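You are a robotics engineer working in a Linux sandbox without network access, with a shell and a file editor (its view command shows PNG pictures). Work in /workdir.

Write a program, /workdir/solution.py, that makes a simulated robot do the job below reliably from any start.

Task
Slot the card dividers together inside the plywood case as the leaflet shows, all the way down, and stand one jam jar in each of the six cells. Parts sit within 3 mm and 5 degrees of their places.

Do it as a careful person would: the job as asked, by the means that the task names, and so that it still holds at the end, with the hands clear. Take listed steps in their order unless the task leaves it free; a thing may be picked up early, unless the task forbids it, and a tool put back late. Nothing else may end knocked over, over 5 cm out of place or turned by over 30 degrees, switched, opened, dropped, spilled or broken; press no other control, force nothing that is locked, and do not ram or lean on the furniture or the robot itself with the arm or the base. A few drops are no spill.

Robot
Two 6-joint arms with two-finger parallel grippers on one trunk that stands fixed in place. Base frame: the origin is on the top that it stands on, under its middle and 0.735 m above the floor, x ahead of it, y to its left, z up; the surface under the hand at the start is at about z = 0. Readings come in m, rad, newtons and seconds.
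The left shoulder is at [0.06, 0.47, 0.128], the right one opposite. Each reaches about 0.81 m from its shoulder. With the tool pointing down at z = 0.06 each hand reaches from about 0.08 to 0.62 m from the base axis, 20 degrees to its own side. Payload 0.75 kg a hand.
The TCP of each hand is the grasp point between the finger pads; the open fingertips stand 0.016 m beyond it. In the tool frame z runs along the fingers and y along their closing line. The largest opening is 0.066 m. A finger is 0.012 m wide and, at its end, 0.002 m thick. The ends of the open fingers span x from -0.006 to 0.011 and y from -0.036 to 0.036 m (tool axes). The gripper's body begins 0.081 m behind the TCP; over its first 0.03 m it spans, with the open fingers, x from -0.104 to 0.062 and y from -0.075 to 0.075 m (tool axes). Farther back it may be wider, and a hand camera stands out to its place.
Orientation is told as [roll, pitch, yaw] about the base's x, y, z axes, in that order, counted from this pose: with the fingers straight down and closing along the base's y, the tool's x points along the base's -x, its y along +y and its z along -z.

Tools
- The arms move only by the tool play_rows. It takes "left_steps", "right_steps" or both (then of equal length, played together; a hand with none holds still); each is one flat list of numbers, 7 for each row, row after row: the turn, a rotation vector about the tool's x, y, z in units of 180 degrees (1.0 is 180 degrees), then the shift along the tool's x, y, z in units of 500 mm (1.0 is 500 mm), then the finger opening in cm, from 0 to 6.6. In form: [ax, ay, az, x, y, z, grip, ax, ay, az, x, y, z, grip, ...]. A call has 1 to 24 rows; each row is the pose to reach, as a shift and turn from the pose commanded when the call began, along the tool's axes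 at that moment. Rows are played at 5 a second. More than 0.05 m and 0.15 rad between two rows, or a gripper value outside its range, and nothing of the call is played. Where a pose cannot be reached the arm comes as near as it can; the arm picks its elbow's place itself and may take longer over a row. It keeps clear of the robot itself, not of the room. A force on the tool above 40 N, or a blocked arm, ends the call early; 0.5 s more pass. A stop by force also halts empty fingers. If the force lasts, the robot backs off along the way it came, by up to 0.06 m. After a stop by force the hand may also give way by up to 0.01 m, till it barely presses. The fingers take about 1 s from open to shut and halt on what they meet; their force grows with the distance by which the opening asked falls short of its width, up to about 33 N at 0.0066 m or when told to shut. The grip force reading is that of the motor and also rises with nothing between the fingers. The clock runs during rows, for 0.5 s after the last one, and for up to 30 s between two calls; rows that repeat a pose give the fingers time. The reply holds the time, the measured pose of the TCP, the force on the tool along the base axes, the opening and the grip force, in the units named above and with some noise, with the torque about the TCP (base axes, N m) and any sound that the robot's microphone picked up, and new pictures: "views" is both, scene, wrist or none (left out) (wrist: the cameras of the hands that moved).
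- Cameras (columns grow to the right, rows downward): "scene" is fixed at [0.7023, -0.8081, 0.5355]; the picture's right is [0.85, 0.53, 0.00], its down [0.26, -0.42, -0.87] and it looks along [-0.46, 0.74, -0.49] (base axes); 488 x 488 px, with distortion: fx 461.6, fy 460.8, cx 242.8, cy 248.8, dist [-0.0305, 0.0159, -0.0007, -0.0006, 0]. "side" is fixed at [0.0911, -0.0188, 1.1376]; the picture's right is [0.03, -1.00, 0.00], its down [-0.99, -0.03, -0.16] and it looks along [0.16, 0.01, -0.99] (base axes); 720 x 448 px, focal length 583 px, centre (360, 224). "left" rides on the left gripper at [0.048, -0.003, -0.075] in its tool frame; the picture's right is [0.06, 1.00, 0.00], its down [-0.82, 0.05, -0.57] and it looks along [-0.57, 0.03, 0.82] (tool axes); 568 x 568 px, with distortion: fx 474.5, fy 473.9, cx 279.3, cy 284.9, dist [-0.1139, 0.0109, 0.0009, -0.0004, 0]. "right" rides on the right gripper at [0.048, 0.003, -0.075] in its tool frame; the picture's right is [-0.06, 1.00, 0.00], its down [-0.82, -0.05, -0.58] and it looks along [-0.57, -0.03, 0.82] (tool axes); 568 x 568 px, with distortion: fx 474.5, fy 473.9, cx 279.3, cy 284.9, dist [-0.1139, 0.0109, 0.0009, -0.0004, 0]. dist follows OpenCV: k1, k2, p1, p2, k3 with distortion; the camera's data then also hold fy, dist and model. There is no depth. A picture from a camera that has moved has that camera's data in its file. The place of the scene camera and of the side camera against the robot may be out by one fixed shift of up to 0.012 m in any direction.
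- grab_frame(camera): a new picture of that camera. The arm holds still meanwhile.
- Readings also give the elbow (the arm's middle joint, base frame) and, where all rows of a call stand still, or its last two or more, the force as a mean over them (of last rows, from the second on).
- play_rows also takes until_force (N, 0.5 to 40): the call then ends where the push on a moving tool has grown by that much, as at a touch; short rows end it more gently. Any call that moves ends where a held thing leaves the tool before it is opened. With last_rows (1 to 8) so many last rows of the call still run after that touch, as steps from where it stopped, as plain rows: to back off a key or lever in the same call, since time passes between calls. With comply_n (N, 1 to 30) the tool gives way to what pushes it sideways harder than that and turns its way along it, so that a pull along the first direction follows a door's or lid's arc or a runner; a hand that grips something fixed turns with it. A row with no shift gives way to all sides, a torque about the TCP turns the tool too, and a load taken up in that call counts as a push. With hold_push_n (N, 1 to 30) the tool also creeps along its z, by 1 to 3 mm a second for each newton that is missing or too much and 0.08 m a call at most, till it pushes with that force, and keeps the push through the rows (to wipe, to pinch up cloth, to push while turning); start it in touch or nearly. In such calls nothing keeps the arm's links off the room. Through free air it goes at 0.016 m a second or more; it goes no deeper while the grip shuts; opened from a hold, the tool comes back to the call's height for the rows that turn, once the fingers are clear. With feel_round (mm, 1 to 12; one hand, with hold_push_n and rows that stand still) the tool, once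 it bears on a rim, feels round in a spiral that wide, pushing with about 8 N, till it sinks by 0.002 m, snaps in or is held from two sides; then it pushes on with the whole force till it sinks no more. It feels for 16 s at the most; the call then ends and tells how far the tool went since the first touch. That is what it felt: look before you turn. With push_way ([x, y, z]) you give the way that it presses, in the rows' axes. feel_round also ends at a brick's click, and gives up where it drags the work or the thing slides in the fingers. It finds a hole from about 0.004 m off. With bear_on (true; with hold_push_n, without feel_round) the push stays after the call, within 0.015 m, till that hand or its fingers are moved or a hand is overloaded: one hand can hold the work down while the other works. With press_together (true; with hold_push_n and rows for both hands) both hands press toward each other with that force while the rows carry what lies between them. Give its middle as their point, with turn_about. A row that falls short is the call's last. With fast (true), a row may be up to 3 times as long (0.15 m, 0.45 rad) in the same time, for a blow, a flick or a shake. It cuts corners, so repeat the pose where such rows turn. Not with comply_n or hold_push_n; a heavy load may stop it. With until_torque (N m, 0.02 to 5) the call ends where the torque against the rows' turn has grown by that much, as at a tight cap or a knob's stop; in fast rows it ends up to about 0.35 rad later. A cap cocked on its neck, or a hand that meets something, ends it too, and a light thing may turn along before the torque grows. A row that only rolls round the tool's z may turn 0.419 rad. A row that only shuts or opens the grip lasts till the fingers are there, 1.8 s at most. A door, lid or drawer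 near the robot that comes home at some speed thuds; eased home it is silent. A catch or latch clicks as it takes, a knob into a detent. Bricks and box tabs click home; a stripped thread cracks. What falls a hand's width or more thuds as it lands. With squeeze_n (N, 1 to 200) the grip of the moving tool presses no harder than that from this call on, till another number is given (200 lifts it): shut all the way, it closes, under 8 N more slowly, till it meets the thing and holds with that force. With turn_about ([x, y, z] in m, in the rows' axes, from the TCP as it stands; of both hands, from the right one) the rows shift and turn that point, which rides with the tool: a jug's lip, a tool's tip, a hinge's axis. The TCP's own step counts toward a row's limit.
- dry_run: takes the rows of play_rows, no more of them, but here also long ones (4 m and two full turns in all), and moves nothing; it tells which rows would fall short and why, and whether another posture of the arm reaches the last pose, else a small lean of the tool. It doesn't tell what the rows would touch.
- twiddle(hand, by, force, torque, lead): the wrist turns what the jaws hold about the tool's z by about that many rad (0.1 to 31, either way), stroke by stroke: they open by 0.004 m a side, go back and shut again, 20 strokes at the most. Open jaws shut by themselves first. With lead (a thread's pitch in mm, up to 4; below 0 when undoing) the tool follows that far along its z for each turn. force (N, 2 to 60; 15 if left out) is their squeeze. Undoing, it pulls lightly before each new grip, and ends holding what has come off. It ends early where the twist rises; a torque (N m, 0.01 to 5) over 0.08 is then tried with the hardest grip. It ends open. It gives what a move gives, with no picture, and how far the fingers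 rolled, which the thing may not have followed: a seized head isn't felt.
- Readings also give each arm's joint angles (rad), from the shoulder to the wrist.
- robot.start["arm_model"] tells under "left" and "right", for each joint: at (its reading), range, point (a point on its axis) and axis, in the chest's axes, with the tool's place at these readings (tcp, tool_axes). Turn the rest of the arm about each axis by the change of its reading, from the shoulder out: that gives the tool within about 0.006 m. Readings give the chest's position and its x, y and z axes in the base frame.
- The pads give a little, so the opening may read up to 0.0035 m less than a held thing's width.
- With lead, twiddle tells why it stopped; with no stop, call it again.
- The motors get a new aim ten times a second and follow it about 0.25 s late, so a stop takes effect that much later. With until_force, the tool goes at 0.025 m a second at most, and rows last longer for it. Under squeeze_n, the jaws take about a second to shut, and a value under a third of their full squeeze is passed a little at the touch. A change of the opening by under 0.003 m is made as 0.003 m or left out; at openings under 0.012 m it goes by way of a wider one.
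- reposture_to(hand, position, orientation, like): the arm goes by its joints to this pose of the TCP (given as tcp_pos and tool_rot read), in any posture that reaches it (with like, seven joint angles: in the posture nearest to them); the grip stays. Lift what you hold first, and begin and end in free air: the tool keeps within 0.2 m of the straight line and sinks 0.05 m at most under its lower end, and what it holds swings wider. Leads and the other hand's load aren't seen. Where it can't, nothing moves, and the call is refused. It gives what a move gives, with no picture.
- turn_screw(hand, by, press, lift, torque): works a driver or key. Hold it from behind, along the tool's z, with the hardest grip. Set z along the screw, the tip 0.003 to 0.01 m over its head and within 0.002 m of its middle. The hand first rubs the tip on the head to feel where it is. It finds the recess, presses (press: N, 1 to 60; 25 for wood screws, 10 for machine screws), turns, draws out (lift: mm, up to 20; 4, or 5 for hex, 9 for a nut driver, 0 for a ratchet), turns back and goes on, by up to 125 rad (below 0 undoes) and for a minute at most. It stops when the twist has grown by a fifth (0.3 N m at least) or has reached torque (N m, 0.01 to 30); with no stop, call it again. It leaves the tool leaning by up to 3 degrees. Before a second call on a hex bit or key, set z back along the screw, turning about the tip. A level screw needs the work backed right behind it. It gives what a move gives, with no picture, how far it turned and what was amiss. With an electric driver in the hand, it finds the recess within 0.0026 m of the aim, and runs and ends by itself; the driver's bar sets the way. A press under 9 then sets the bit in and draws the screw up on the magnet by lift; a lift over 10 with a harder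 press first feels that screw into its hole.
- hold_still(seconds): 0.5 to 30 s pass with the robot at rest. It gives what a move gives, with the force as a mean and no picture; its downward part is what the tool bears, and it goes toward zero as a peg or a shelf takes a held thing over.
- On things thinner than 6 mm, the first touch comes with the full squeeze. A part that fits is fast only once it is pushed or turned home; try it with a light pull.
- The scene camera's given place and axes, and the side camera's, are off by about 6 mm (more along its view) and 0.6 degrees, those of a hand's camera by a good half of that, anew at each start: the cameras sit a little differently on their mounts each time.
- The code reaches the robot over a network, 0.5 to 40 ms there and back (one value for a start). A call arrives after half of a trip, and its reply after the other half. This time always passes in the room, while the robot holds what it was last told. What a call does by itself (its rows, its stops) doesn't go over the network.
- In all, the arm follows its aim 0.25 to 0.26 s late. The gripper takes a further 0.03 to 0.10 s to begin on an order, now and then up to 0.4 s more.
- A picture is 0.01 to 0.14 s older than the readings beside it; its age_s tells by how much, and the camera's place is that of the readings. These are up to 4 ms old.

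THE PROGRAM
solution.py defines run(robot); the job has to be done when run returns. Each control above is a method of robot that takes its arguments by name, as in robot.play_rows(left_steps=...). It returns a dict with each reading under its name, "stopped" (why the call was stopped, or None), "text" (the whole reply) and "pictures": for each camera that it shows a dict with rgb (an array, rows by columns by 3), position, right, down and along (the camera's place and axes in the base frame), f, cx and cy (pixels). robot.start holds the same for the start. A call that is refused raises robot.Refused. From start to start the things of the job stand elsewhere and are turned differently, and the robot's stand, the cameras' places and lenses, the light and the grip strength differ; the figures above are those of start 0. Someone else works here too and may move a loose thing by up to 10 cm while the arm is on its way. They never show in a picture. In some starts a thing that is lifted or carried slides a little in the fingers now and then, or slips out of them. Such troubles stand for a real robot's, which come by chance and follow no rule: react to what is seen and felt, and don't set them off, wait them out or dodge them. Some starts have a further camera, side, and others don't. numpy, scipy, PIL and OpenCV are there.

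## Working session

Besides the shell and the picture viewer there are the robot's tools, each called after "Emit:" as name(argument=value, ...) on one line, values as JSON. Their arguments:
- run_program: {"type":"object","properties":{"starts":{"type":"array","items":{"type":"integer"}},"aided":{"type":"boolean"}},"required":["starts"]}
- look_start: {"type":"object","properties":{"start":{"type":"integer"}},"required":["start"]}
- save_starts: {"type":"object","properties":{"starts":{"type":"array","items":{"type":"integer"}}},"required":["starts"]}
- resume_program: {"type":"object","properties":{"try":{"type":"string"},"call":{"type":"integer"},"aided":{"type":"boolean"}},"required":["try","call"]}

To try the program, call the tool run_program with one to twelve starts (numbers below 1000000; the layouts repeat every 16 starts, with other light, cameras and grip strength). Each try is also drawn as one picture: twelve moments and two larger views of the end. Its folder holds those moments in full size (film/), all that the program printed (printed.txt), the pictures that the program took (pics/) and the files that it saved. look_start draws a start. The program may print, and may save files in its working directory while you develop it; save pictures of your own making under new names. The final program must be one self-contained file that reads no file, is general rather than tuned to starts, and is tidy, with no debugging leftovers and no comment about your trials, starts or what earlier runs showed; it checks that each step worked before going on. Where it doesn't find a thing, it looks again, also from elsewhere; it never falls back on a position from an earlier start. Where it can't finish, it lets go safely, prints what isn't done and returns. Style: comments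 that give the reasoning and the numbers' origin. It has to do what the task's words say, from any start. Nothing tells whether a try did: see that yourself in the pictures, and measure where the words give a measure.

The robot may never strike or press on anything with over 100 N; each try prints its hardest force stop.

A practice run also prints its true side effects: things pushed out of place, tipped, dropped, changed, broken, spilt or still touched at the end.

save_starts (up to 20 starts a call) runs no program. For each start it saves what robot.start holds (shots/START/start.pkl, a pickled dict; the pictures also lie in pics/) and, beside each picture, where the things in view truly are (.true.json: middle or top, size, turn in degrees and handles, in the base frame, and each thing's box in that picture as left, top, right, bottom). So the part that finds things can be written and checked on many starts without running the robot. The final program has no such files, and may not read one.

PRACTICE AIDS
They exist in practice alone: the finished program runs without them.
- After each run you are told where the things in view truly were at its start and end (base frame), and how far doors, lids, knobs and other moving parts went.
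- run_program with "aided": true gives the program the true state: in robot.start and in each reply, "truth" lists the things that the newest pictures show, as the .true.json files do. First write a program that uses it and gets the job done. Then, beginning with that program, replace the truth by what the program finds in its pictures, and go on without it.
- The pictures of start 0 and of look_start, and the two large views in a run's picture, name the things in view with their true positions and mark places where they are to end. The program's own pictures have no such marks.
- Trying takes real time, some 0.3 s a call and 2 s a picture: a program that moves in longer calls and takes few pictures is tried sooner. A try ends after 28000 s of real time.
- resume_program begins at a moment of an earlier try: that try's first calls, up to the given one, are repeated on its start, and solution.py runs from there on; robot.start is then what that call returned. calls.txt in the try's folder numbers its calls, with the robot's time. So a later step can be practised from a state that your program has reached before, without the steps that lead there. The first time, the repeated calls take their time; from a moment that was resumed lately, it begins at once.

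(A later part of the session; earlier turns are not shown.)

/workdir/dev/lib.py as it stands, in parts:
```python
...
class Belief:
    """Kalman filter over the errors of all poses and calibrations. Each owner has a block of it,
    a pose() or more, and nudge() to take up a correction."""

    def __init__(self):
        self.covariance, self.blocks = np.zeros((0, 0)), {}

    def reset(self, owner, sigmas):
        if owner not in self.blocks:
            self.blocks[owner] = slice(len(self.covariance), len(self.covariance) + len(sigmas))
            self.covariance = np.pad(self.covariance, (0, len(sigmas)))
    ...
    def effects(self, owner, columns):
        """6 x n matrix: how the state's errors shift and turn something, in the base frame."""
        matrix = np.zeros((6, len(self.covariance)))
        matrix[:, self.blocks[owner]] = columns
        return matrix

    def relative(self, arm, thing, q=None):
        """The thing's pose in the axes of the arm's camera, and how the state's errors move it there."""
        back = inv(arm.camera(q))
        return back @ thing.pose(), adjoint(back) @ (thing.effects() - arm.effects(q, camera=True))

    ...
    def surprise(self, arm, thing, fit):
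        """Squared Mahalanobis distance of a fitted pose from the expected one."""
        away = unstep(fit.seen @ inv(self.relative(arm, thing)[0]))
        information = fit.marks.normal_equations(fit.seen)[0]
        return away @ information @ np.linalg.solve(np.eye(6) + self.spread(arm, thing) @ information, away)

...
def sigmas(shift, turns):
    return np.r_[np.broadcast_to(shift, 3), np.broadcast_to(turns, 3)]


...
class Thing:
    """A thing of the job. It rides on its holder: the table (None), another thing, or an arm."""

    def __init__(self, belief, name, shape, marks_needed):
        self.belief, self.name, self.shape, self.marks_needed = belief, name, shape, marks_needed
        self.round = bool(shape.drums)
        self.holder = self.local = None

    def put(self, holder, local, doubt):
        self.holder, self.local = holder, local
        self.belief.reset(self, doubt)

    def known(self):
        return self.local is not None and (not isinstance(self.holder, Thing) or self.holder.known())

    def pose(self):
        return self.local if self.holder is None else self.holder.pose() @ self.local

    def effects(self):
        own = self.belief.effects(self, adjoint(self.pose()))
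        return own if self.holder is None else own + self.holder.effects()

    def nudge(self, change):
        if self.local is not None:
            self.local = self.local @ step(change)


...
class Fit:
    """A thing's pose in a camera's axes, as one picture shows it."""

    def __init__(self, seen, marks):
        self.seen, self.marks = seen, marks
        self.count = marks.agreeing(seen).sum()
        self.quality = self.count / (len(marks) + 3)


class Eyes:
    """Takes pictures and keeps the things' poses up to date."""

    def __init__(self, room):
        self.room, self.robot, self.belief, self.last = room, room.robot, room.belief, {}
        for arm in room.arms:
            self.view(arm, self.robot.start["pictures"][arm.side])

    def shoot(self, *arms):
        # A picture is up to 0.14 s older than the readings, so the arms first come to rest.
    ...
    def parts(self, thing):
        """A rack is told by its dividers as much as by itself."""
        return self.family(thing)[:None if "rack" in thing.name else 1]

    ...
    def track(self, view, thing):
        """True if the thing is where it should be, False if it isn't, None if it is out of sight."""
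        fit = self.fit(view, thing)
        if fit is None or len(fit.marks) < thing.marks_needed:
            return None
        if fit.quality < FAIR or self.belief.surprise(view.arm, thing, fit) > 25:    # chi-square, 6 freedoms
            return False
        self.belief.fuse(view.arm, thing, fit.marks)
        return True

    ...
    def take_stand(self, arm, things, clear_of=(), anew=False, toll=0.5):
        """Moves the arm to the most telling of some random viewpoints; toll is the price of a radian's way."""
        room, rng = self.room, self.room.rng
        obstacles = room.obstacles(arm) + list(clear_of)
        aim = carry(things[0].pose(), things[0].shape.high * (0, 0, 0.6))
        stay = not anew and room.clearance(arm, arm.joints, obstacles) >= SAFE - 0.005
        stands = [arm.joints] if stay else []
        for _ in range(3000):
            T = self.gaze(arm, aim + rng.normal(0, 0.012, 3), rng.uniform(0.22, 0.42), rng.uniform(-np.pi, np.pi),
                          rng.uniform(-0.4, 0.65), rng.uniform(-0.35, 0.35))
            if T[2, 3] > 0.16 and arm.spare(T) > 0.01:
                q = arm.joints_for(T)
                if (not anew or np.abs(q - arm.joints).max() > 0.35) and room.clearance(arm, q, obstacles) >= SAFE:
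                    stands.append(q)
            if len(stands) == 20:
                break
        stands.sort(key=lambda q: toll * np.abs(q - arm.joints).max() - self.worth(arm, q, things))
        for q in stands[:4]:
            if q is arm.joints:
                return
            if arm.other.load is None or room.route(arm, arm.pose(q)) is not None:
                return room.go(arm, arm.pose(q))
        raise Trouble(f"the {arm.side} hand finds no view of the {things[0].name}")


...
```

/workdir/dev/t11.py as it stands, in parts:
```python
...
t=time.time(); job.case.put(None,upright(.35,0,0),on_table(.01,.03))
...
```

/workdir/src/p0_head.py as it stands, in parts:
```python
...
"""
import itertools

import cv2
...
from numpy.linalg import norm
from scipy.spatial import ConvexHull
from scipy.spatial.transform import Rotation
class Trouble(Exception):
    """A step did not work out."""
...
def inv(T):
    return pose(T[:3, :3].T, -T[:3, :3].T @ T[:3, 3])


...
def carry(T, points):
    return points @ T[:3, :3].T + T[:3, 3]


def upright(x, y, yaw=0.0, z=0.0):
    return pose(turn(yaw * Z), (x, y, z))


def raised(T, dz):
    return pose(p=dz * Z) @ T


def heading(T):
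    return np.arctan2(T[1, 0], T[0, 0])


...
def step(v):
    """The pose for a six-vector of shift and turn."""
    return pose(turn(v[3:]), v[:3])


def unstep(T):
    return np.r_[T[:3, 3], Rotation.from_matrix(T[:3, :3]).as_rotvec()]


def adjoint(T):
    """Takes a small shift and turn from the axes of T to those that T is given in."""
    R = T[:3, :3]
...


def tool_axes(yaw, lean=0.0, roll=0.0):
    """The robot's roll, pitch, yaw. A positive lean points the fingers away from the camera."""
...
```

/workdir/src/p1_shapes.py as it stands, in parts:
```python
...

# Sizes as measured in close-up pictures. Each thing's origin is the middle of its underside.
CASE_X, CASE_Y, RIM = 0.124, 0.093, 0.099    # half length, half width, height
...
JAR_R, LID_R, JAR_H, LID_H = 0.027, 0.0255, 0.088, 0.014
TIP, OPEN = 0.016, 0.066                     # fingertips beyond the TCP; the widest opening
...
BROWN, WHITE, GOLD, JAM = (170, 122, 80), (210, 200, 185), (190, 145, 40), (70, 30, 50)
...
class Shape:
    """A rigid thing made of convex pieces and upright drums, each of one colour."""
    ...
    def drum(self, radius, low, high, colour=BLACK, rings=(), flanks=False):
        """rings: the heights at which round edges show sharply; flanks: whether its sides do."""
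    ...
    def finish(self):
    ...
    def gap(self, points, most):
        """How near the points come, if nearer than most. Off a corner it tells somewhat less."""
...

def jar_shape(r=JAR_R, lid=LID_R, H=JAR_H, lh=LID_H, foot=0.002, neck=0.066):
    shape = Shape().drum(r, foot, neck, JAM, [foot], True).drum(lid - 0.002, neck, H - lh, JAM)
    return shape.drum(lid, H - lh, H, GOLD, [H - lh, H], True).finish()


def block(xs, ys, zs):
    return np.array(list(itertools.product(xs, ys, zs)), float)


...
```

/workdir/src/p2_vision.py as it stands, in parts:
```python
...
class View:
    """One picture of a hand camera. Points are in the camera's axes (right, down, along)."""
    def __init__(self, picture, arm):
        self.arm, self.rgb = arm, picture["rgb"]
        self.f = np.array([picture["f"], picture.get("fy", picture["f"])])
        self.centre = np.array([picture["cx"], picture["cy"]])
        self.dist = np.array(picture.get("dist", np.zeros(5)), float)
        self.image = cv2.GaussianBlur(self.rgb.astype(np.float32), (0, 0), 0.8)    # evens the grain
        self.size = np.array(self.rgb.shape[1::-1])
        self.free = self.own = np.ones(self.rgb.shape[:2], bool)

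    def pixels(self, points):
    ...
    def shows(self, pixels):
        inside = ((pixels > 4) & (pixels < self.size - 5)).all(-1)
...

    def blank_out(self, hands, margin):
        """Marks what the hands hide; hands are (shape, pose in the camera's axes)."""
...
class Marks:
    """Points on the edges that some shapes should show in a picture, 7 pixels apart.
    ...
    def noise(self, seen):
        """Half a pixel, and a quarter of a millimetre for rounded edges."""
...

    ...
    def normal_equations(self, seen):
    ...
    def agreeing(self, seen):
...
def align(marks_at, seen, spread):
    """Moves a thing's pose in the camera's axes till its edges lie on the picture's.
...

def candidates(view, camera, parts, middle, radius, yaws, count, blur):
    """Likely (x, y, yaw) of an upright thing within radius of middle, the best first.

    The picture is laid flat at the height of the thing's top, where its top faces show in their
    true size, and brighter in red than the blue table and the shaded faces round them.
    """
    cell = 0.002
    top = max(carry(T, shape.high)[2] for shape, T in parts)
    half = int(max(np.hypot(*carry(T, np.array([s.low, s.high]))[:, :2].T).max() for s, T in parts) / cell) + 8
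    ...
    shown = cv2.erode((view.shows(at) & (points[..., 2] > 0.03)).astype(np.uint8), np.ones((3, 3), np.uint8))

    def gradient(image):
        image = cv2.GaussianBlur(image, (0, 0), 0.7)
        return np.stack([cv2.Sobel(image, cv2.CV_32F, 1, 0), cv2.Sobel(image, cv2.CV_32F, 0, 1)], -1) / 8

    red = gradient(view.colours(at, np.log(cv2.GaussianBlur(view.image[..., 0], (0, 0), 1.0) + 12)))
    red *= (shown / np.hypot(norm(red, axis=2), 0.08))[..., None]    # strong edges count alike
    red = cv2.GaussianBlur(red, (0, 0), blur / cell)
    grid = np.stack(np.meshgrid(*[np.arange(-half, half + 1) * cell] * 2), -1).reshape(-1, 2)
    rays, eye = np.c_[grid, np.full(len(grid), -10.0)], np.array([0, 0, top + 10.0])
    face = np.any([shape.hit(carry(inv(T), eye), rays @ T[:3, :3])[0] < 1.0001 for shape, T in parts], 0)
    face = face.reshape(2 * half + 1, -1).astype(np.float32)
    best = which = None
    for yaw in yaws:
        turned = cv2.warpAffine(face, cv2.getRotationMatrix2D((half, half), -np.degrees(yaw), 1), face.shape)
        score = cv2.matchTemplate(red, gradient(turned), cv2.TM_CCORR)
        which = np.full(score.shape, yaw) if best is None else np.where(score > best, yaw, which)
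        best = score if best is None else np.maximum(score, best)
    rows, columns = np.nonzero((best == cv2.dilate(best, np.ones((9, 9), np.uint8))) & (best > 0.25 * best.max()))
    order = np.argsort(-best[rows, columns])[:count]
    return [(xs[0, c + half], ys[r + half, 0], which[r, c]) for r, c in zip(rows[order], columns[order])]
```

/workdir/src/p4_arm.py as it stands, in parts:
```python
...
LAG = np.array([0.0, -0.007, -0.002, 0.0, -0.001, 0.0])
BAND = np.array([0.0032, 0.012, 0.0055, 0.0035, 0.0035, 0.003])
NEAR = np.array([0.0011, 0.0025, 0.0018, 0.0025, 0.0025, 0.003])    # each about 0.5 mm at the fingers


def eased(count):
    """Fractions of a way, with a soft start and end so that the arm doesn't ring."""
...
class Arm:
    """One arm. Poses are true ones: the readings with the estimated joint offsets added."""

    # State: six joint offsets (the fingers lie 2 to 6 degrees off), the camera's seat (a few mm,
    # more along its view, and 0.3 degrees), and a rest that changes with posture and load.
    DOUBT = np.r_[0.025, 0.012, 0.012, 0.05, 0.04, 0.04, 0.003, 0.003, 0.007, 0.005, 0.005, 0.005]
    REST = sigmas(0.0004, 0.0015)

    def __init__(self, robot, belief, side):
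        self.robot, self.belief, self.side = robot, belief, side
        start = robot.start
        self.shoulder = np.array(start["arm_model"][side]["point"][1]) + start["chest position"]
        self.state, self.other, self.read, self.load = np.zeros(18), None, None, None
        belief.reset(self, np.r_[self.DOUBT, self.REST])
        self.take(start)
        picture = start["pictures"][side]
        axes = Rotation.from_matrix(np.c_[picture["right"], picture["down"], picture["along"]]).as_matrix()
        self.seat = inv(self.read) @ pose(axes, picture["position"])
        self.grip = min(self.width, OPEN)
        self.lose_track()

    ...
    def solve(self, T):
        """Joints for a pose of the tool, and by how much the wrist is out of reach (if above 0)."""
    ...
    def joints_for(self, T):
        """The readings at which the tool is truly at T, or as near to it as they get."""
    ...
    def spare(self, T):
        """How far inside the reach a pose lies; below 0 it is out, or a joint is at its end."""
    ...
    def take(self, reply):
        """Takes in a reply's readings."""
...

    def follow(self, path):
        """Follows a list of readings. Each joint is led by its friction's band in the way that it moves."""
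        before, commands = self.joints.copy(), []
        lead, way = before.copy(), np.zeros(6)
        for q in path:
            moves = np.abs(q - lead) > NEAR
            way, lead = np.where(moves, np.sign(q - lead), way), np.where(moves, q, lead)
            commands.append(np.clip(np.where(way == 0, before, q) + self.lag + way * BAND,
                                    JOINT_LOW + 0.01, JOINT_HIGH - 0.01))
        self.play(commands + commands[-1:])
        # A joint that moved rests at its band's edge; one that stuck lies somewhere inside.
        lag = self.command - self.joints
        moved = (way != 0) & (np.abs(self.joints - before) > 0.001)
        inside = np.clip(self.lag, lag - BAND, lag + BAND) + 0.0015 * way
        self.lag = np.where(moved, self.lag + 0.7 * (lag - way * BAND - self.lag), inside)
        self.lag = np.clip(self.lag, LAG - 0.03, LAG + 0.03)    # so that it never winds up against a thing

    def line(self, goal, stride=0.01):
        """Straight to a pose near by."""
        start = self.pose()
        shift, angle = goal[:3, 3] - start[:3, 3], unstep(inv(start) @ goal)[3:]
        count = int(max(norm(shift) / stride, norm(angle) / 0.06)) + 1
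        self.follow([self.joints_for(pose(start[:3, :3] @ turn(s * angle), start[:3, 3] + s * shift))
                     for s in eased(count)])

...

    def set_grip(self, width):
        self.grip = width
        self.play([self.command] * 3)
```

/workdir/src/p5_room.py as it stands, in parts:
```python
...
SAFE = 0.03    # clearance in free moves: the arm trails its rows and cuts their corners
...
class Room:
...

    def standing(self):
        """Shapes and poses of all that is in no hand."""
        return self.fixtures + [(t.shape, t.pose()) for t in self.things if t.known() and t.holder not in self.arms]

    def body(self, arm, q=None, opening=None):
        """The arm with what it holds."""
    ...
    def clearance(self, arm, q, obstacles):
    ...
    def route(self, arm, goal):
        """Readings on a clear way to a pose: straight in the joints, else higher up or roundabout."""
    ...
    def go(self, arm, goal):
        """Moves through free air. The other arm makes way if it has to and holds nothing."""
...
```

View /workdir/dev/v.png

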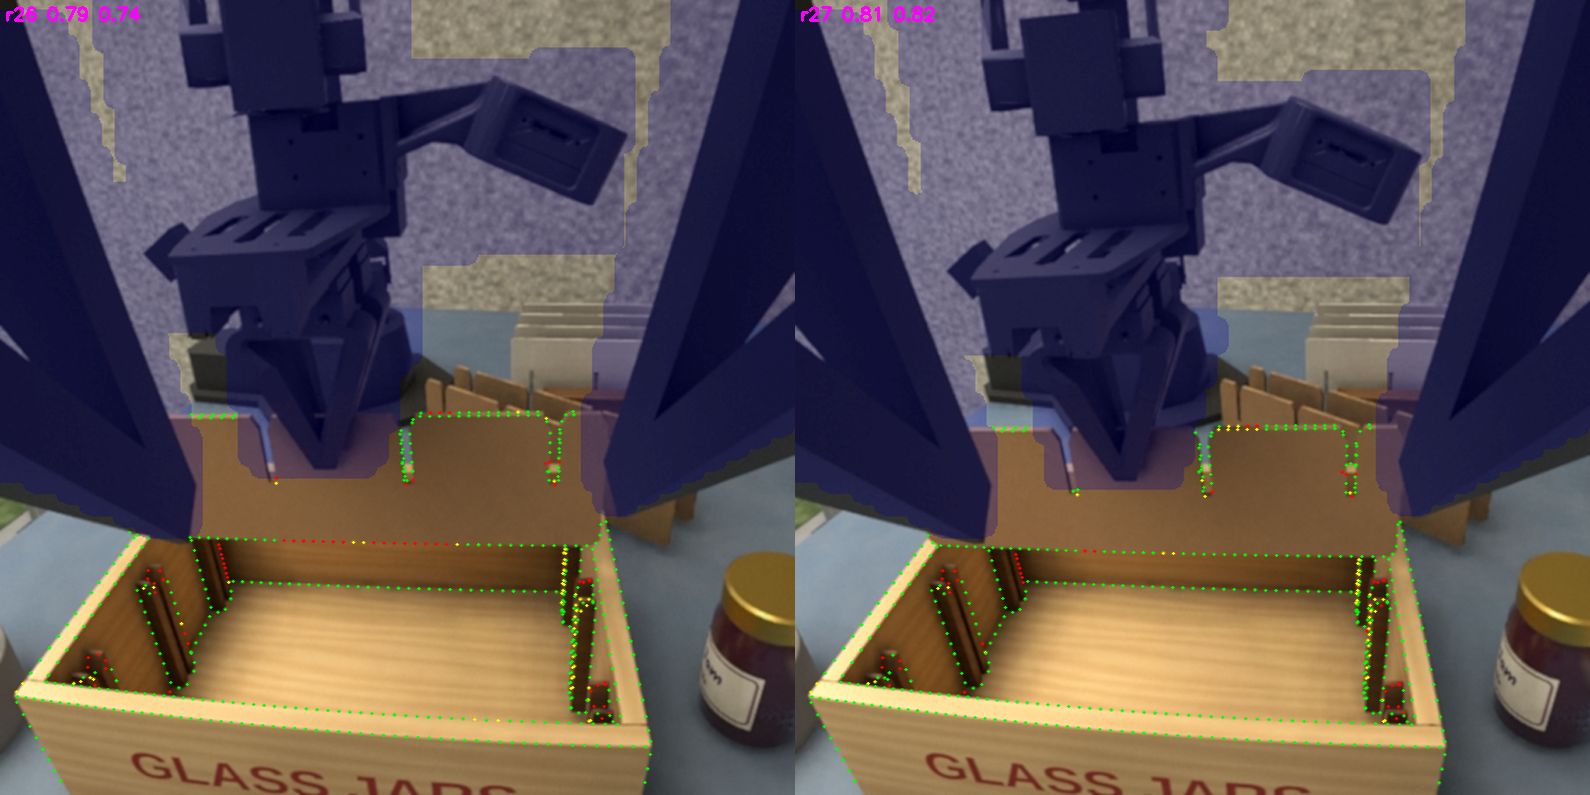

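View /workdir/dev/sides.png

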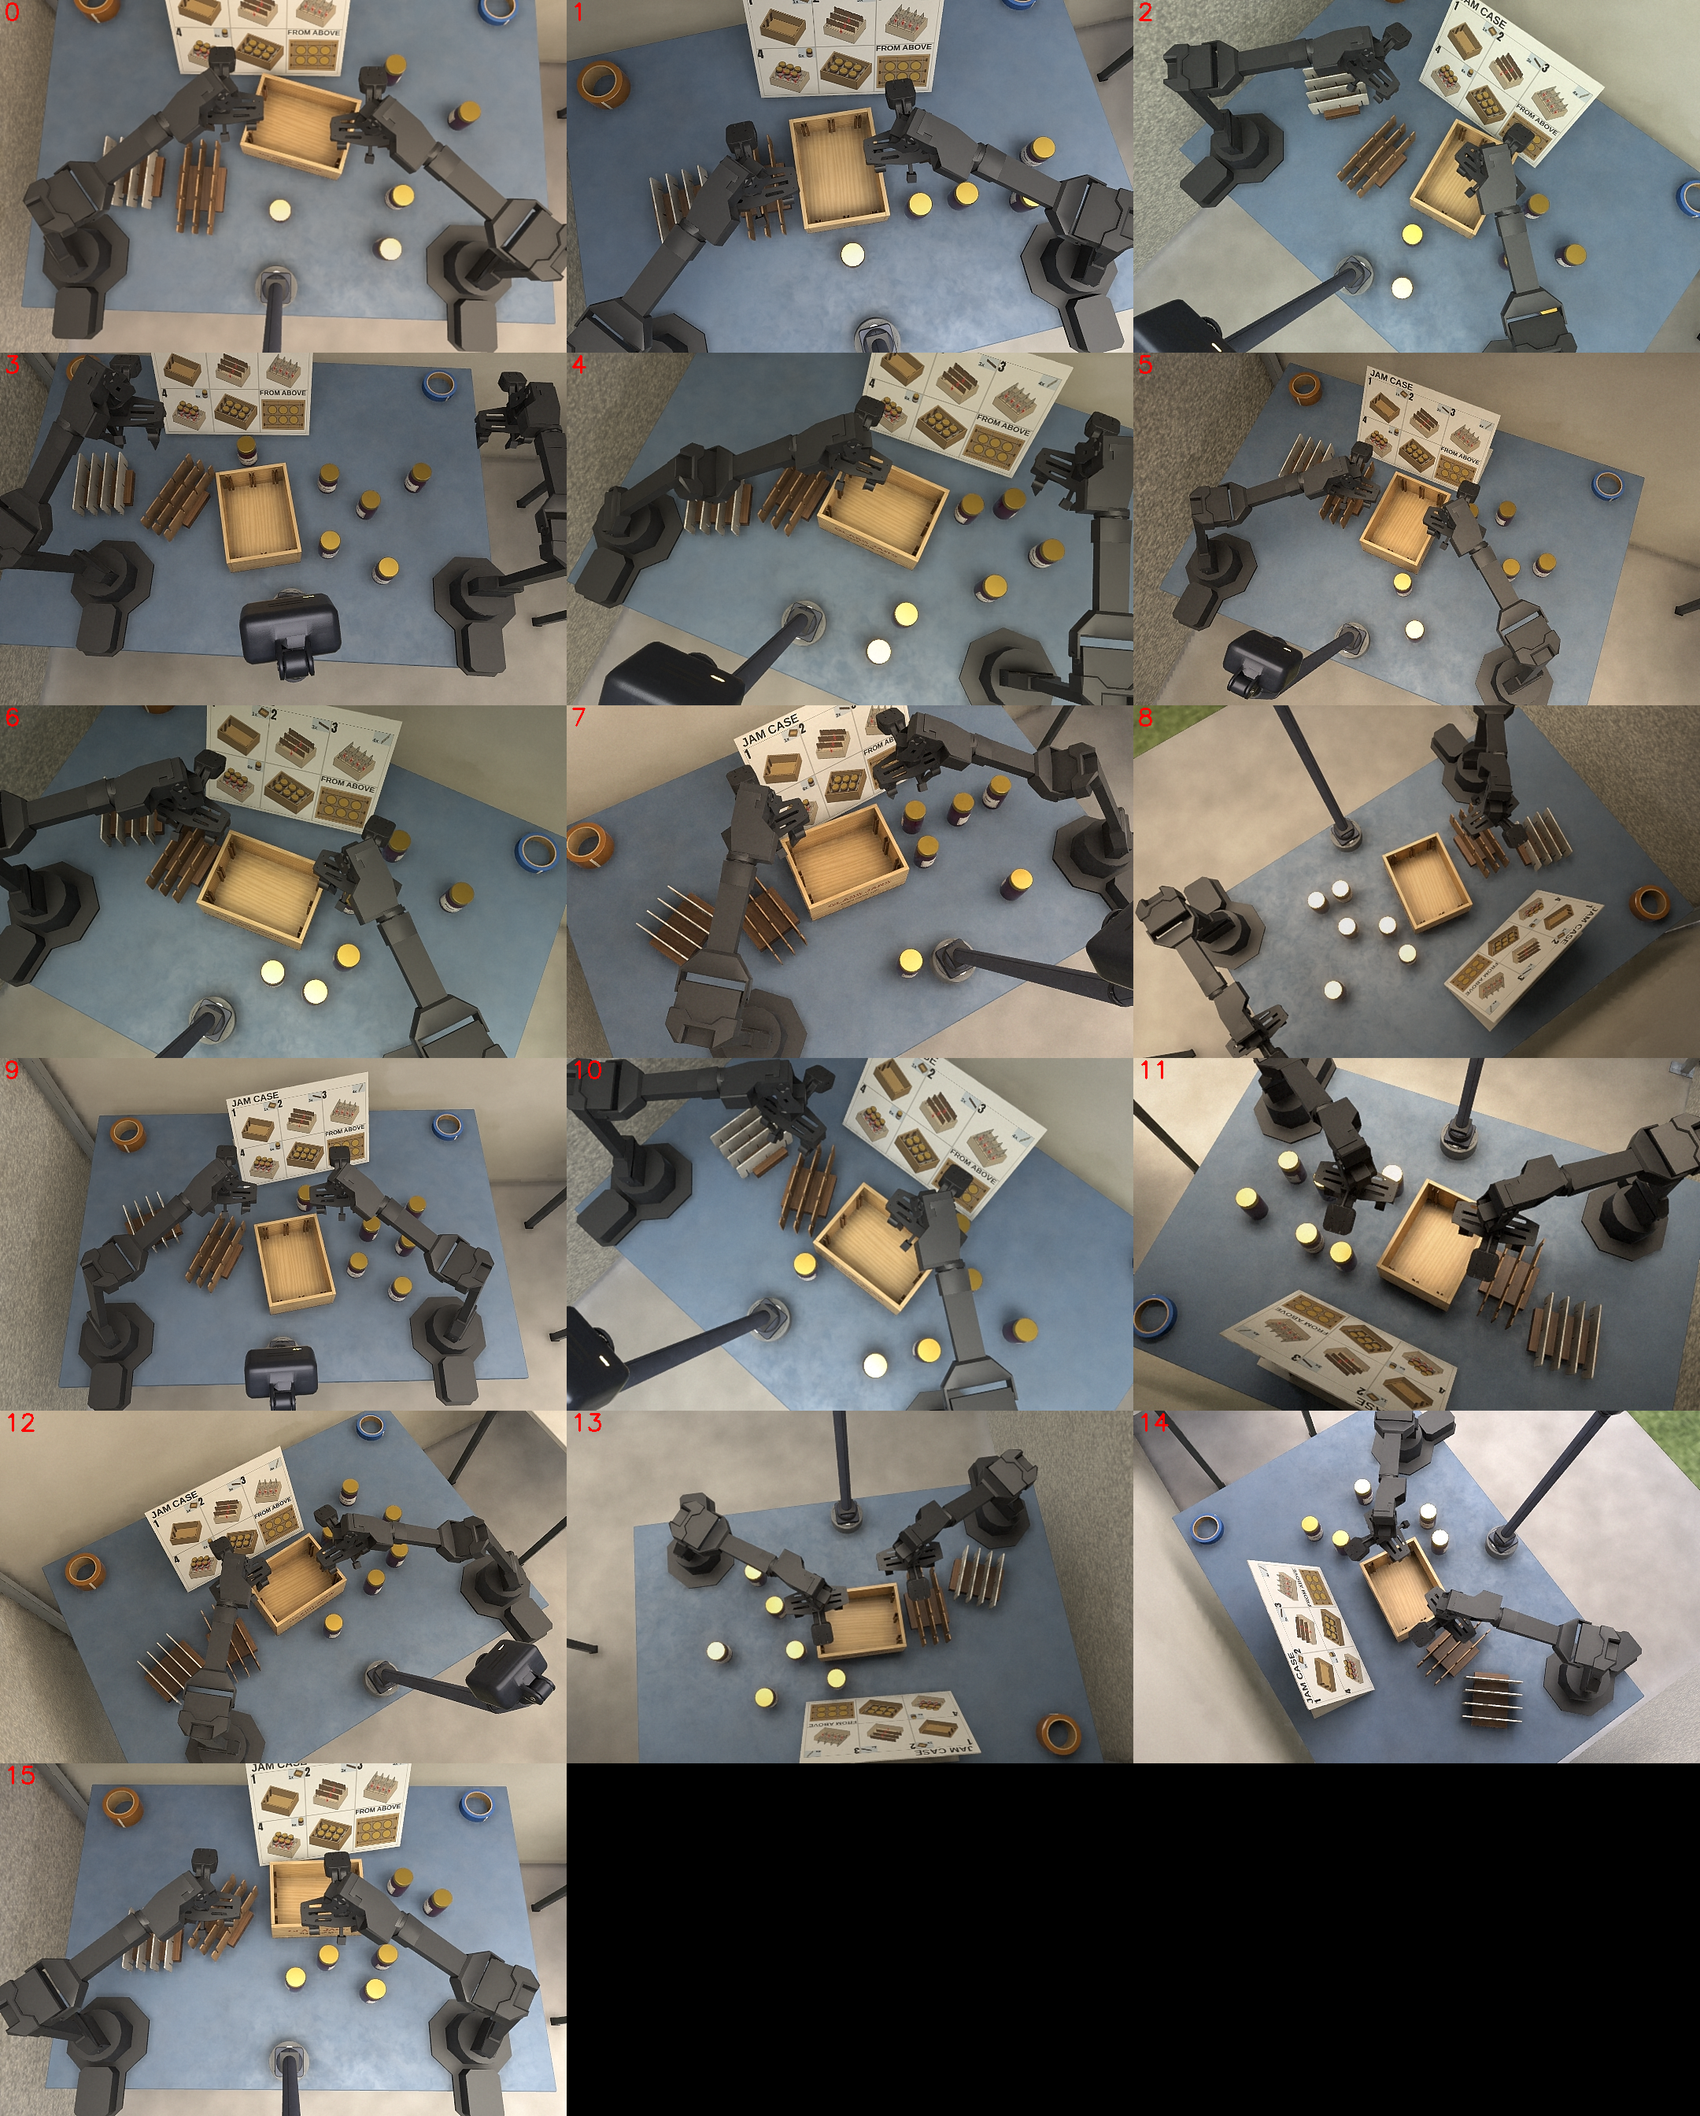

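```bash
cd /workdir; python3 - <<'E'
import re
def sub(path, a, b, n=1):
    s=open(path).read(); assert a in s, (path, a[:60]); open(path,'w').write(s.replace(a,b,n))
s=open('src/p1_shapes.py').read()
i=s.index('def jar_shape'); j=s.index('def block(')
s=s[:i]+'''def jar_shape():
    """The label may face any way, so the flanks count only below and above it."""
    shape, neck = Shape(), JAR_H - LID_H
    shape.drum(JAR_R, 0.002, 0.012, JAM, [0.002], True).drum(JAR_R, 0.012, 0.05, JAM)
    shape.drum(JAR_R, 0.05, 0.066, JAM, [], True).drum(LID_R - 0.002, 0.066, neck, JAM)
    return shape.drum(LID_R, neck, JAR_H, GOLD, [neck, JAR_H], True).finish()


'''+s[j:]
open('src/p1_shapes.py','w').write(s)
E
cat > src/p3_world.py <<'E'
# ---------------------------------------------------------------- the estimate of where all is

def doubt(shift, turns, pivot=np.eye(4)):
    """The root of a pose's covariance, from standard deviations along and about a pivot's axes."""
    return adjoint(pivot) * np.r_[np.broadcast_to(shift, 3), np.broadcast_to(turns, 3)]


def on_table(shift, yaw):
    return doubt((shift, shift, 0.0002), (0.0005, 0.0005, yaw))


class Belief:
    """Kalman filter over the errors of all poses and calibrations. Each owner has a block of it,
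    tells by effects() what that does to its pose, and takes up corrections by nudge()."""

    def __init__(self):
        self.covariance, self.blocks = np.zeros((0, 0)), {}

    def reset(self, owner, root):
        if owner not in self.blocks:
            self.blocks[owner] = slice(len(self.covariance), len(self.covariance) + len(root))
            self.covariance = np.pad(self.covariance, (0, len(root)))
        self.fade(self.blocks[owner], 0, root)

    def fade(self, block, kept, root):
        self.covariance[block] *= kept
        self.covariance[:, block] *= kept
        self.covariance[block, block] += root @ root.T

    def loosen(self, owner, root):
        self.fade(self.blocks[owner], 1, root)

    def effects(self, owner, columns):
        """6 x n matrix: how the state's errors shift and turn something, in the base frame."""
        matrix = np.zeros((6, len(self.covariance)))
        matrix[:, self.blocks[owner]] = columns
        return matrix

    def relative(self, arm, thing, q=None):
        """The thing's pose in the axes of the arm's camera, and how the state's errors move it there."""
        back = inv(arm.camera(q))
        return back @ thing.pose(), adjoint(back) @ (thing.effects() - arm.effects(q, camera=True))

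    def spread(self, effects):
        return effects @ self.covariance @ effects.T + 1e-12 * np.eye(len(effects))

    def gain(self, effects, information):
        shared = self.covariance @ effects.T
        return shared @ np.linalg.inv(np.eye(len(effects)) + information @ effects @ shared)

    def surprise(self, arm, thing, fit):
        """Squared Mahalanobis distance of a fitted pose from the expected one."""
        seen, effects = self.relative(arm, thing)
        away, information = unstep(fit.seen @ inv(seen)), fit.marks.normal_equations(fit.seen)[0]
        return away @ information @ np.linalg.solve(np.eye(6) + self.spread(effects) @ information, away)

    def fuse(self, arm, thing, marks):
        total = np.zeros(len(self.covariance))
        for _ in range(3):    # iterated, since the first corrections are far from linear
            seen, effects = self.relative(arm, thing)
            information, pull = marks.normal_equations(seen)
            gain = self.gain(effects, information)
            change = gain @ (pull + information @ effects @ total) - total
            for owner, block in self.blocks.items():
                owner.nudge(change[block])
            total += change
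        self.covariance -= gain @ information @ effects @ self.covariance
        self.covariance = (self.covariance + self.covariance.T) / 2


class Thing:
    """A thing of the job. It rides on its holder: the table (None), another thing, or an arm."""

    def __init__(self, belief, name, shape, marks_needed):
        self.belief, self.name, self.shape, self.marks_needed = belief, name, shape, marks_needed
        self.round = bool(shape.drums)
        self.ends = np.array([0 * Z, JAR_H * Z] if self.round else [shape.low[0] * X, shape.high[0] * X])
        self.put(None, None, np.zeros((6, 6)))

    def put(self, holder, local, root):
        self.holder, self.local = holder, local
        self.belief.reset(self, root)

    def known(self):
        return self.local is not None and (not isinstance(self.holder, Thing) or self.holder.known())

    def pose(self):
        return self.local if self.holder is None else self.holder.pose() @ self.local

    def effects(self):
        own = self.belief.effects(self, adjoint(self.pose()))
        return own if self.holder is None else own + self.holder.effects()

    def nudge(self, change):
        if self.local is not None:
            self.local = self.local @ step(change)

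    def offsets(self, spot):
        """How far its ends lie from where they would at a spot, in the spot's axes, either way round."""
        local = inv(spot) @ self.pose()
        return carry(local, self.ends * (np.sign(local[0, 0]), 1, 1)) - self.ends

    def sway(self, base):
        """6 x n matrix: how the state's errors shift its two ends against another thing."""
        effects = adjoint(inv(self.pose())) @ (self.effects() - base.effects())
        return np.concatenate([(adjoint(pose(p=-end)) @ effects)[:3] for end in self.ends])


E
cat > src/p6_eyes.py <<'E'
# ---------------------------------------------------------------- looking

SIGHT = np.array([-0.47, 0.0, 0.883])    # in the tool's axes: the middle of what the open fingers leave free
GOOD, FAIR = 0.68, 0.55                  # share of marks on an edge: chance gives about 0.35
SURPRISING = 25                          # chi-square with six freedoms exceeds this once in 3000 times


class Fit:
    """A thing's pose in a camera's axes, as one picture shows it."""

    def __init__(self, seen, marks):
        self.seen, self.marks = seen, marks
        self.quality = marks.agreeing(seen).sum() / (len(marks) + 3)


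class Eyes:
    """Takes pictures and keeps the things' poses up to date."""

    def __init__(self, room):
        self.room, self.robot, self.belief, self.blank = room, room.robot, room.belief, {}
        for arm in room.arms:
            self.view(arm, self.robot.start["pictures"][arm.side])

    def shoot(self, *arms):
        # A picture is up to 0.14 s older than the readings, so the arms first come to rest.
        reply = self.robot.hold_still(seconds=0.6)
        for arm in self.room.arms:
            arm.take(reply)
        return [self.view(arm, self.robot.grab_frame(camera=arm.side)["pictures"][arm.side]) for arm in arms]

    def view(self, arm, picture):
        view, back = View(picture, arm), inv(arm.camera())
        # The fingers are 0.09 m from the camera, so its seat's doubt moves them by many pixels.
        seat = np.sqrt(np.diag(self.belief.covariance)[self.belief.blocks[arm]][6:8].max())
        view.blank_out([(shape, back @ T) for shape, T in arm.parts()[:2]], 6 + seat * view.f[0] / 0.09)
        if arm.width > 0.06 or arm not in self.blank:    # kept to judge viewpoints by
            self.blank[arm] = copy.copy(view)
        view.blank_out([(shape, back @ T) for shape, T in arm.other.parts()], 6)
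        return view

    def family(self, thing):
        return [(thing.shape, np.eye(4))] + [(t.shape, t.local) for t in self.room.things if t.holder is thing]

    def parts(self, thing):
        """A rack is told by its dividers as much as by itself."""
        return self.family(thing)[:None if "rack" in thing.name else 1]

    def fit(self, view, thing, at=None, root=None):
        """Fits the thing to the picture, from where it is believed to be or else from a pose and its doubt."""
        camera, parts, family = view.arm.camera(), self.parts(thing), self.family(thing)
        others = [(t.shape, t.pose()) for t in self.room.things
                  if t.known() and t is not thing and t.holder is not thing]
        if at is None:
            at, spread = thing.pose(), self.belief.spread(self.belief.relative(view.arm, thing)[1])
        else:
            root = adjoint(inv(camera) @ at) @ root
            spread = root @ root.T + self.belief.spread(adjoint(inv(camera)) @ view.arm.effects(camera=True))

        def marks_at(seen):
            # On the table a thing stays upright: there it is the camera that is taken to be off.
            eye = at @ inv(seen) if thing.holder is None else camera
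            return Marks(view, parts, seen, eye, others + [(shape, eye @ seen @ T) for shape, T in family])

        found = align(marks_at, inv(camera) @ at, spread)
        return Fit(*found) if found and len(found[1]) >= thing.marks_needed else None

    def track(self, view, thing):
        """True if the thing is where it should be, False if it isn't, None if it is out of sight."""
        fit = self.fit(view, thing)
        if fit is None:
            return None
        if fit.quality < FAIR or self.belief.surprise(view.arm, thing, fit) > SURPRISING:
            return False
        self.belief.fuse(view.arm, thing, fit.marks)
        return True

    def hunt(self, view, thing, holder, spots, root):
        """Tries the thing at several spots, and takes it up at the one that fits best if that fits well."""
        fits = [(self.fit(view, thing, spot, root), spot) for spot in spots]
        fit, spot = max((f for f in fits if f[0]), key=lambda f: f[0].quality, default=(None, None))
        if fit is None or fit.quality < GOOD:
            return False
        if not thing.known() or thing.holder is not holder or self.belief.surprise(view.arm, thing, fit) > SURPRISING:
            thing.put(holder, spot if holder is None else inv(holder.pose()) @ spot, 3 * root)
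        self.belief.fuse(view.arm, thing, fit.marks)
        return True

    def search(self, view, thing, middle, radius):
        """Looks for the thing upright on the table. One that was known has turned a little at most."""
        camera, spots, others = view.arm.camera(), [], self.room.standing(but=thing)
        yaws = heading(thing.pose()) + np.arange(-0.7, 0.71, 0.07) if thing.known() else np.arange(0, np.pi, 0.07)
        for x, y, yaw in candidates(view, camera, self.parts(thing), middle, radius, [0.0] if thing.round else yaws):
            spot = upright(x, y, yaw)
            # One corner alone would fit a box turned by a quarter as well.
            shown = view.shows(view.pixels(carry(inv(camera) @ spot, thing.shape.skin))).mean()
            if shown > 0.7 and gap([(thing.shape, raised(spot, 0.01))], others) > -0.006:
                spots.append(spot)
        return self.hunt(view, thing, None, spots, on_table(0.008, 0.06))

    def gaze(self, arm, aim, distance, yaw, lean, roll=0.0):
        R = tool_axes(yaw, lean, roll)
        return pose(R, aim - R @ (distance * SIGHT + arm.seat[:3, 3]))

    def worth(self, arm, q, things, focus):
        """How much a picture of the things from these readings would tell, in nats: about everything,
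        or about the lengths that focus picks out of the state."""
        view, camera = self.blank[arm], arm.camera(q)
        scene, effects, blocks, hidden = self.room.standing() + self.room.body(arm.other), [], [], 0
        for thing in things:
            seen, moves = self.belief.relative(arm, thing, q)
            marks = Marks(view, self.parts(thing), seen, camera, scene)
            slopes = view.slopes(carry(seen, marks.points), marks.normals) / marks.noise(seen)[:, None]
            hidden += len(marks) < 2 * thing.marks_needed
            effects.append(moves)
            blocks.append(slopes.T @ slopes / 10)
        effects, information = np.concatenate(effects), block_diag(*blocks)
        if focus is None:
            nats = np.linalg.slogdet(np.eye(len(effects)) + self.belief.spread(effects) @ information)[1] / 2
        else:
            before = np.trace(self.belief.spread(focus))
            told = focus @ self.belief.gain(effects, information) @ information @ effects @ self.belief.covariance
            nats = 2 * np.log(before / (before - np.trace(told @ focus.T)))
        return nats - 10 * hidden

    def take_stand(self, arm, things, focus=None, clear_of=(), anew=False):
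        """Moves the arm to the most telling of some random viewpoints; a radian's way costs 0.4 nats."""
        room, rng = self.room, self.room.rng
        obstacles = room.obstacles(arm) + list(clear_of)
        aim = carry(things[0].pose(), things[0].shape.high * (0, 0, 0.5))
        stay = not anew and room.clearance(arm, arm.joints, obstacles) >= SAFE - 0.005
        stands, arm.grip = [arm.joints] if stay else [], OPEN
        for _ in range(4000):
            T = self.gaze(arm, aim + rng.normal(0, 0.012, 3), rng.uniform(0.2, 0.42), rng.uniform(-np.pi, np.pi),
                          rng.uniform(-0.4, 0.65), rng.uniform(-0.35, 0.35))
            if T[2, 3] > 0.16 and arm.spare(T) > 0.01:
                q = arm.joints_for(T)
                if (not anew or np.abs(q - arm.joints).max() > 0.35) and room.clearance(arm, q, obstacles) >= SAFE:
                    stands.append(q)
            if len(stands) == 20:
                break
        stands.sort(key=lambda q: 0.4 * np.abs(q - arm.joints).max() - self.worth(arm, q, things, focus))
        for q in stands[:4]:
            if q is arm.joints:
                return arm.set_grip(OPEN) if arm.width < 0.06 else None
            if arm.other.load is None or room.route(arm, arm.pose(q)) is not None:
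                return room.go(arm, arm.pose(q))
        raise Trouble(f"the {arm.side} hand finds no view of the {things[0].name}")


E
python3 - <<'E'
def sub(path, a, b, n=1):
    s=open(path).read(); assert a in s, (path, a[:60]); open(path,'w').write(s.replace(a,b,n))
import os; os.chdir('/workdir')
sub('src/p0_head.py','import itertools\n','import copy\nimport itertools\n')
sub('src/p0_head.py','from scipy.spatial import ConvexHull','from scipy.linalg import block_diag\nfrom scipy.spatial import ConvexHull')
sub('src/p2_vision.py','self.free = self.own = np.ones','self.free = np.ones')
sub('src/p2_vision.py','def candidates(view, camera, parts, middle, radius, yaws, count, blur):','def candidates(view, camera, parts, middle, radius, yaws):')
sub('src/p2_vision.py','red = cv2.GaussianBlur(red, (0, 0), blur / cell)','red = cv2.GaussianBlur(red, (0, 0), 0.004 / cell)')
sub('src/p2_vision.py','[:count]','[:10]')
sub('src/p4_arm.py','REST = sigmas(0.0004, 0.0015)','REST = doubt(0.0007, 0.003)')
sub('src/p4_arm.py','belief.reset(self, np.r_[self.DOUBT, self.REST])','belief.reset(self, block_diag(np.diag(self.DOUBT), self.REST))')
sub('src/p4_arm.py','''    def follow(self, path):
        """Follows a list of readings. Each joint is led by its friction's band in the way that it moves."""''','''    def follow(self, path, free=True):
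        """Follows a list of readings. Each joint is led by its friction's band in the way that it moves.
        In free air the lag is learnt as it goes; in touch with something that would only add force."""''')
sub('src/p4_arm.py','''        self.lag = np.where(moved, self.lag + 0.7 * (lag - way * BAND - self.lag), inside)
        self.lag = np.clip(self.lag, LAG - 0.03, LAG + 0.03)    # so that it never winds up against a thing

    def line(self, goal, stride=0.01):''','''        if free:
            self.lag = np.where(moved, self.lag + 0.6 * (lag - way * BAND - self.lag), inside)
            self.lag = np.clip(self.lag, LAG - 0.03, LAG + 0.03)

    def line(self, goal, stride=0.01, free=True):''')
s=open('src/p4_arm.py').read()
i=s.index("                     for s in eased(count)])"); j=s.index("    def set_grip")
s=s[:i]+'''                     for s in eased(count)], free)

    def sink(self, at, bottom, stride, free=True):
        """Goes down to the tool's pose at(bottom) stride by stride, so that the friction never turns
        round, and stops where the tool stays behind. Returns the height that it got to."""
        def reached():
            return (self.pose() - at(0))[2, 3]

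        top = reached()
        for height in np.linspace(top, bottom, max(int(np.ceil((top - bottom) / stride)), 1) + 1)[1:]:
            self.line(at(height), 0.005, free)
            if reached() - height > BEHIND:
                break
        return reached()

'''+s[j:]
s=s.replace('''# each about 0.5 mm at the fingers
''','''# each about 0.5 mm at the fingers
BEHIND = 0.0045    # in free air the height is kept to 2 mm; each mm more presses with 1 to 2 N
''')
open('src/p4_arm.py','w').write(s)
sub('src/p5_room.py','''    def standing(self):
        """Shapes and poses of all that is in no hand."""
        return self.fixtures + [(t.shape, t.pose()) for t in self.things if t.known() and t.holder not in self.arms]
''','''    def standing(self, but=None):
        """Shapes and poses of all that is in no hand, but for one thing and what rides on it."""
        return self.fixtures + [(t.shape, t.pose()) for t in self.things if t.known() and t.holder not in self.arms
                                and (but is None or but not in (t, t.holder))]
''')
E
cd dev; cat t14.py; cat t11.py
```

```text
from util import *
ims=[]
for n,c in((24,(.429,.142)),(26,(.429,.142)),(22,(.167,-.09)),(22,(.105,-.234)),(21,(.37,-.329)),(21,(.284,-.193))):
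    job,v=load('006_start3',n); j=job.jars[0]
    for x in job.jars: x.local=None
    j.put(None,upright(*c),on_table(.005,.01)); f=job.eyes.fit(v,j)
    if f is None: continue
    cam=v.arm.camera(); T=cam@f.seen; e=cam[:3,3]-T[:3,3]; yaw=np.arctan2(e[1],e[0])
    # rectify the plane through the axis facing the camera
    sc=7000; xx,zz=np.meshgrid(np.arange(-.04,.04,1/sc),np.arange(.12,-.035,-1/sc))
    P=carry(inv(cam)@upright(*T[:2,3],yaw+np.pi/2),np.stack([xx,0*xx,zz],-1))
    im=draw(v,[f],4,mask=False); u=(568-v.pixels(carry(f.seen,np.array([0,0,.044]))))*4
    im=cv2.getRectSubPix(im,(700,1000),tuple(map(float,u))); ims.append(im); print(n,f.quality,len(f.marks),T[:3,3])
sheet(ims,3)
from util import *
for st in range(16):
    start=pickle.load(open(f'shots/{st}/start.pkl','rb')); 
    tr=[t for f in glob.glob(f'shots/{st}/pics/*.true.json') for t in json.load(open(f))['things'] if 'case' in t['name']][0]
    for side in('left','right'):
        job=Job(Fake(start)); arm=getattr(job.room,side); v=job.eyes.view(arm,start['pictures'][side]); t=time.time()
        ok=job.eyes.search(v,job.case,(.33,0),.22)
        if ok: print(st,side,(job.case.pose()[:2,3]-tr['centre'][:2])*1000,np.degrees(wrap(2*(heading(job.case.pose())-np.radians(tr['yaw'])))/2).round(1),'%.1f'%(time.time()-t))
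t=time.time(); job.case.put(None,upright(.35,0,0),on_table(.01,.03))
job.room.go=lambda *a: None
job.eyes.take_stand(job.room.left,[job.case],anew=True); print('stand',time.time()-t)
```

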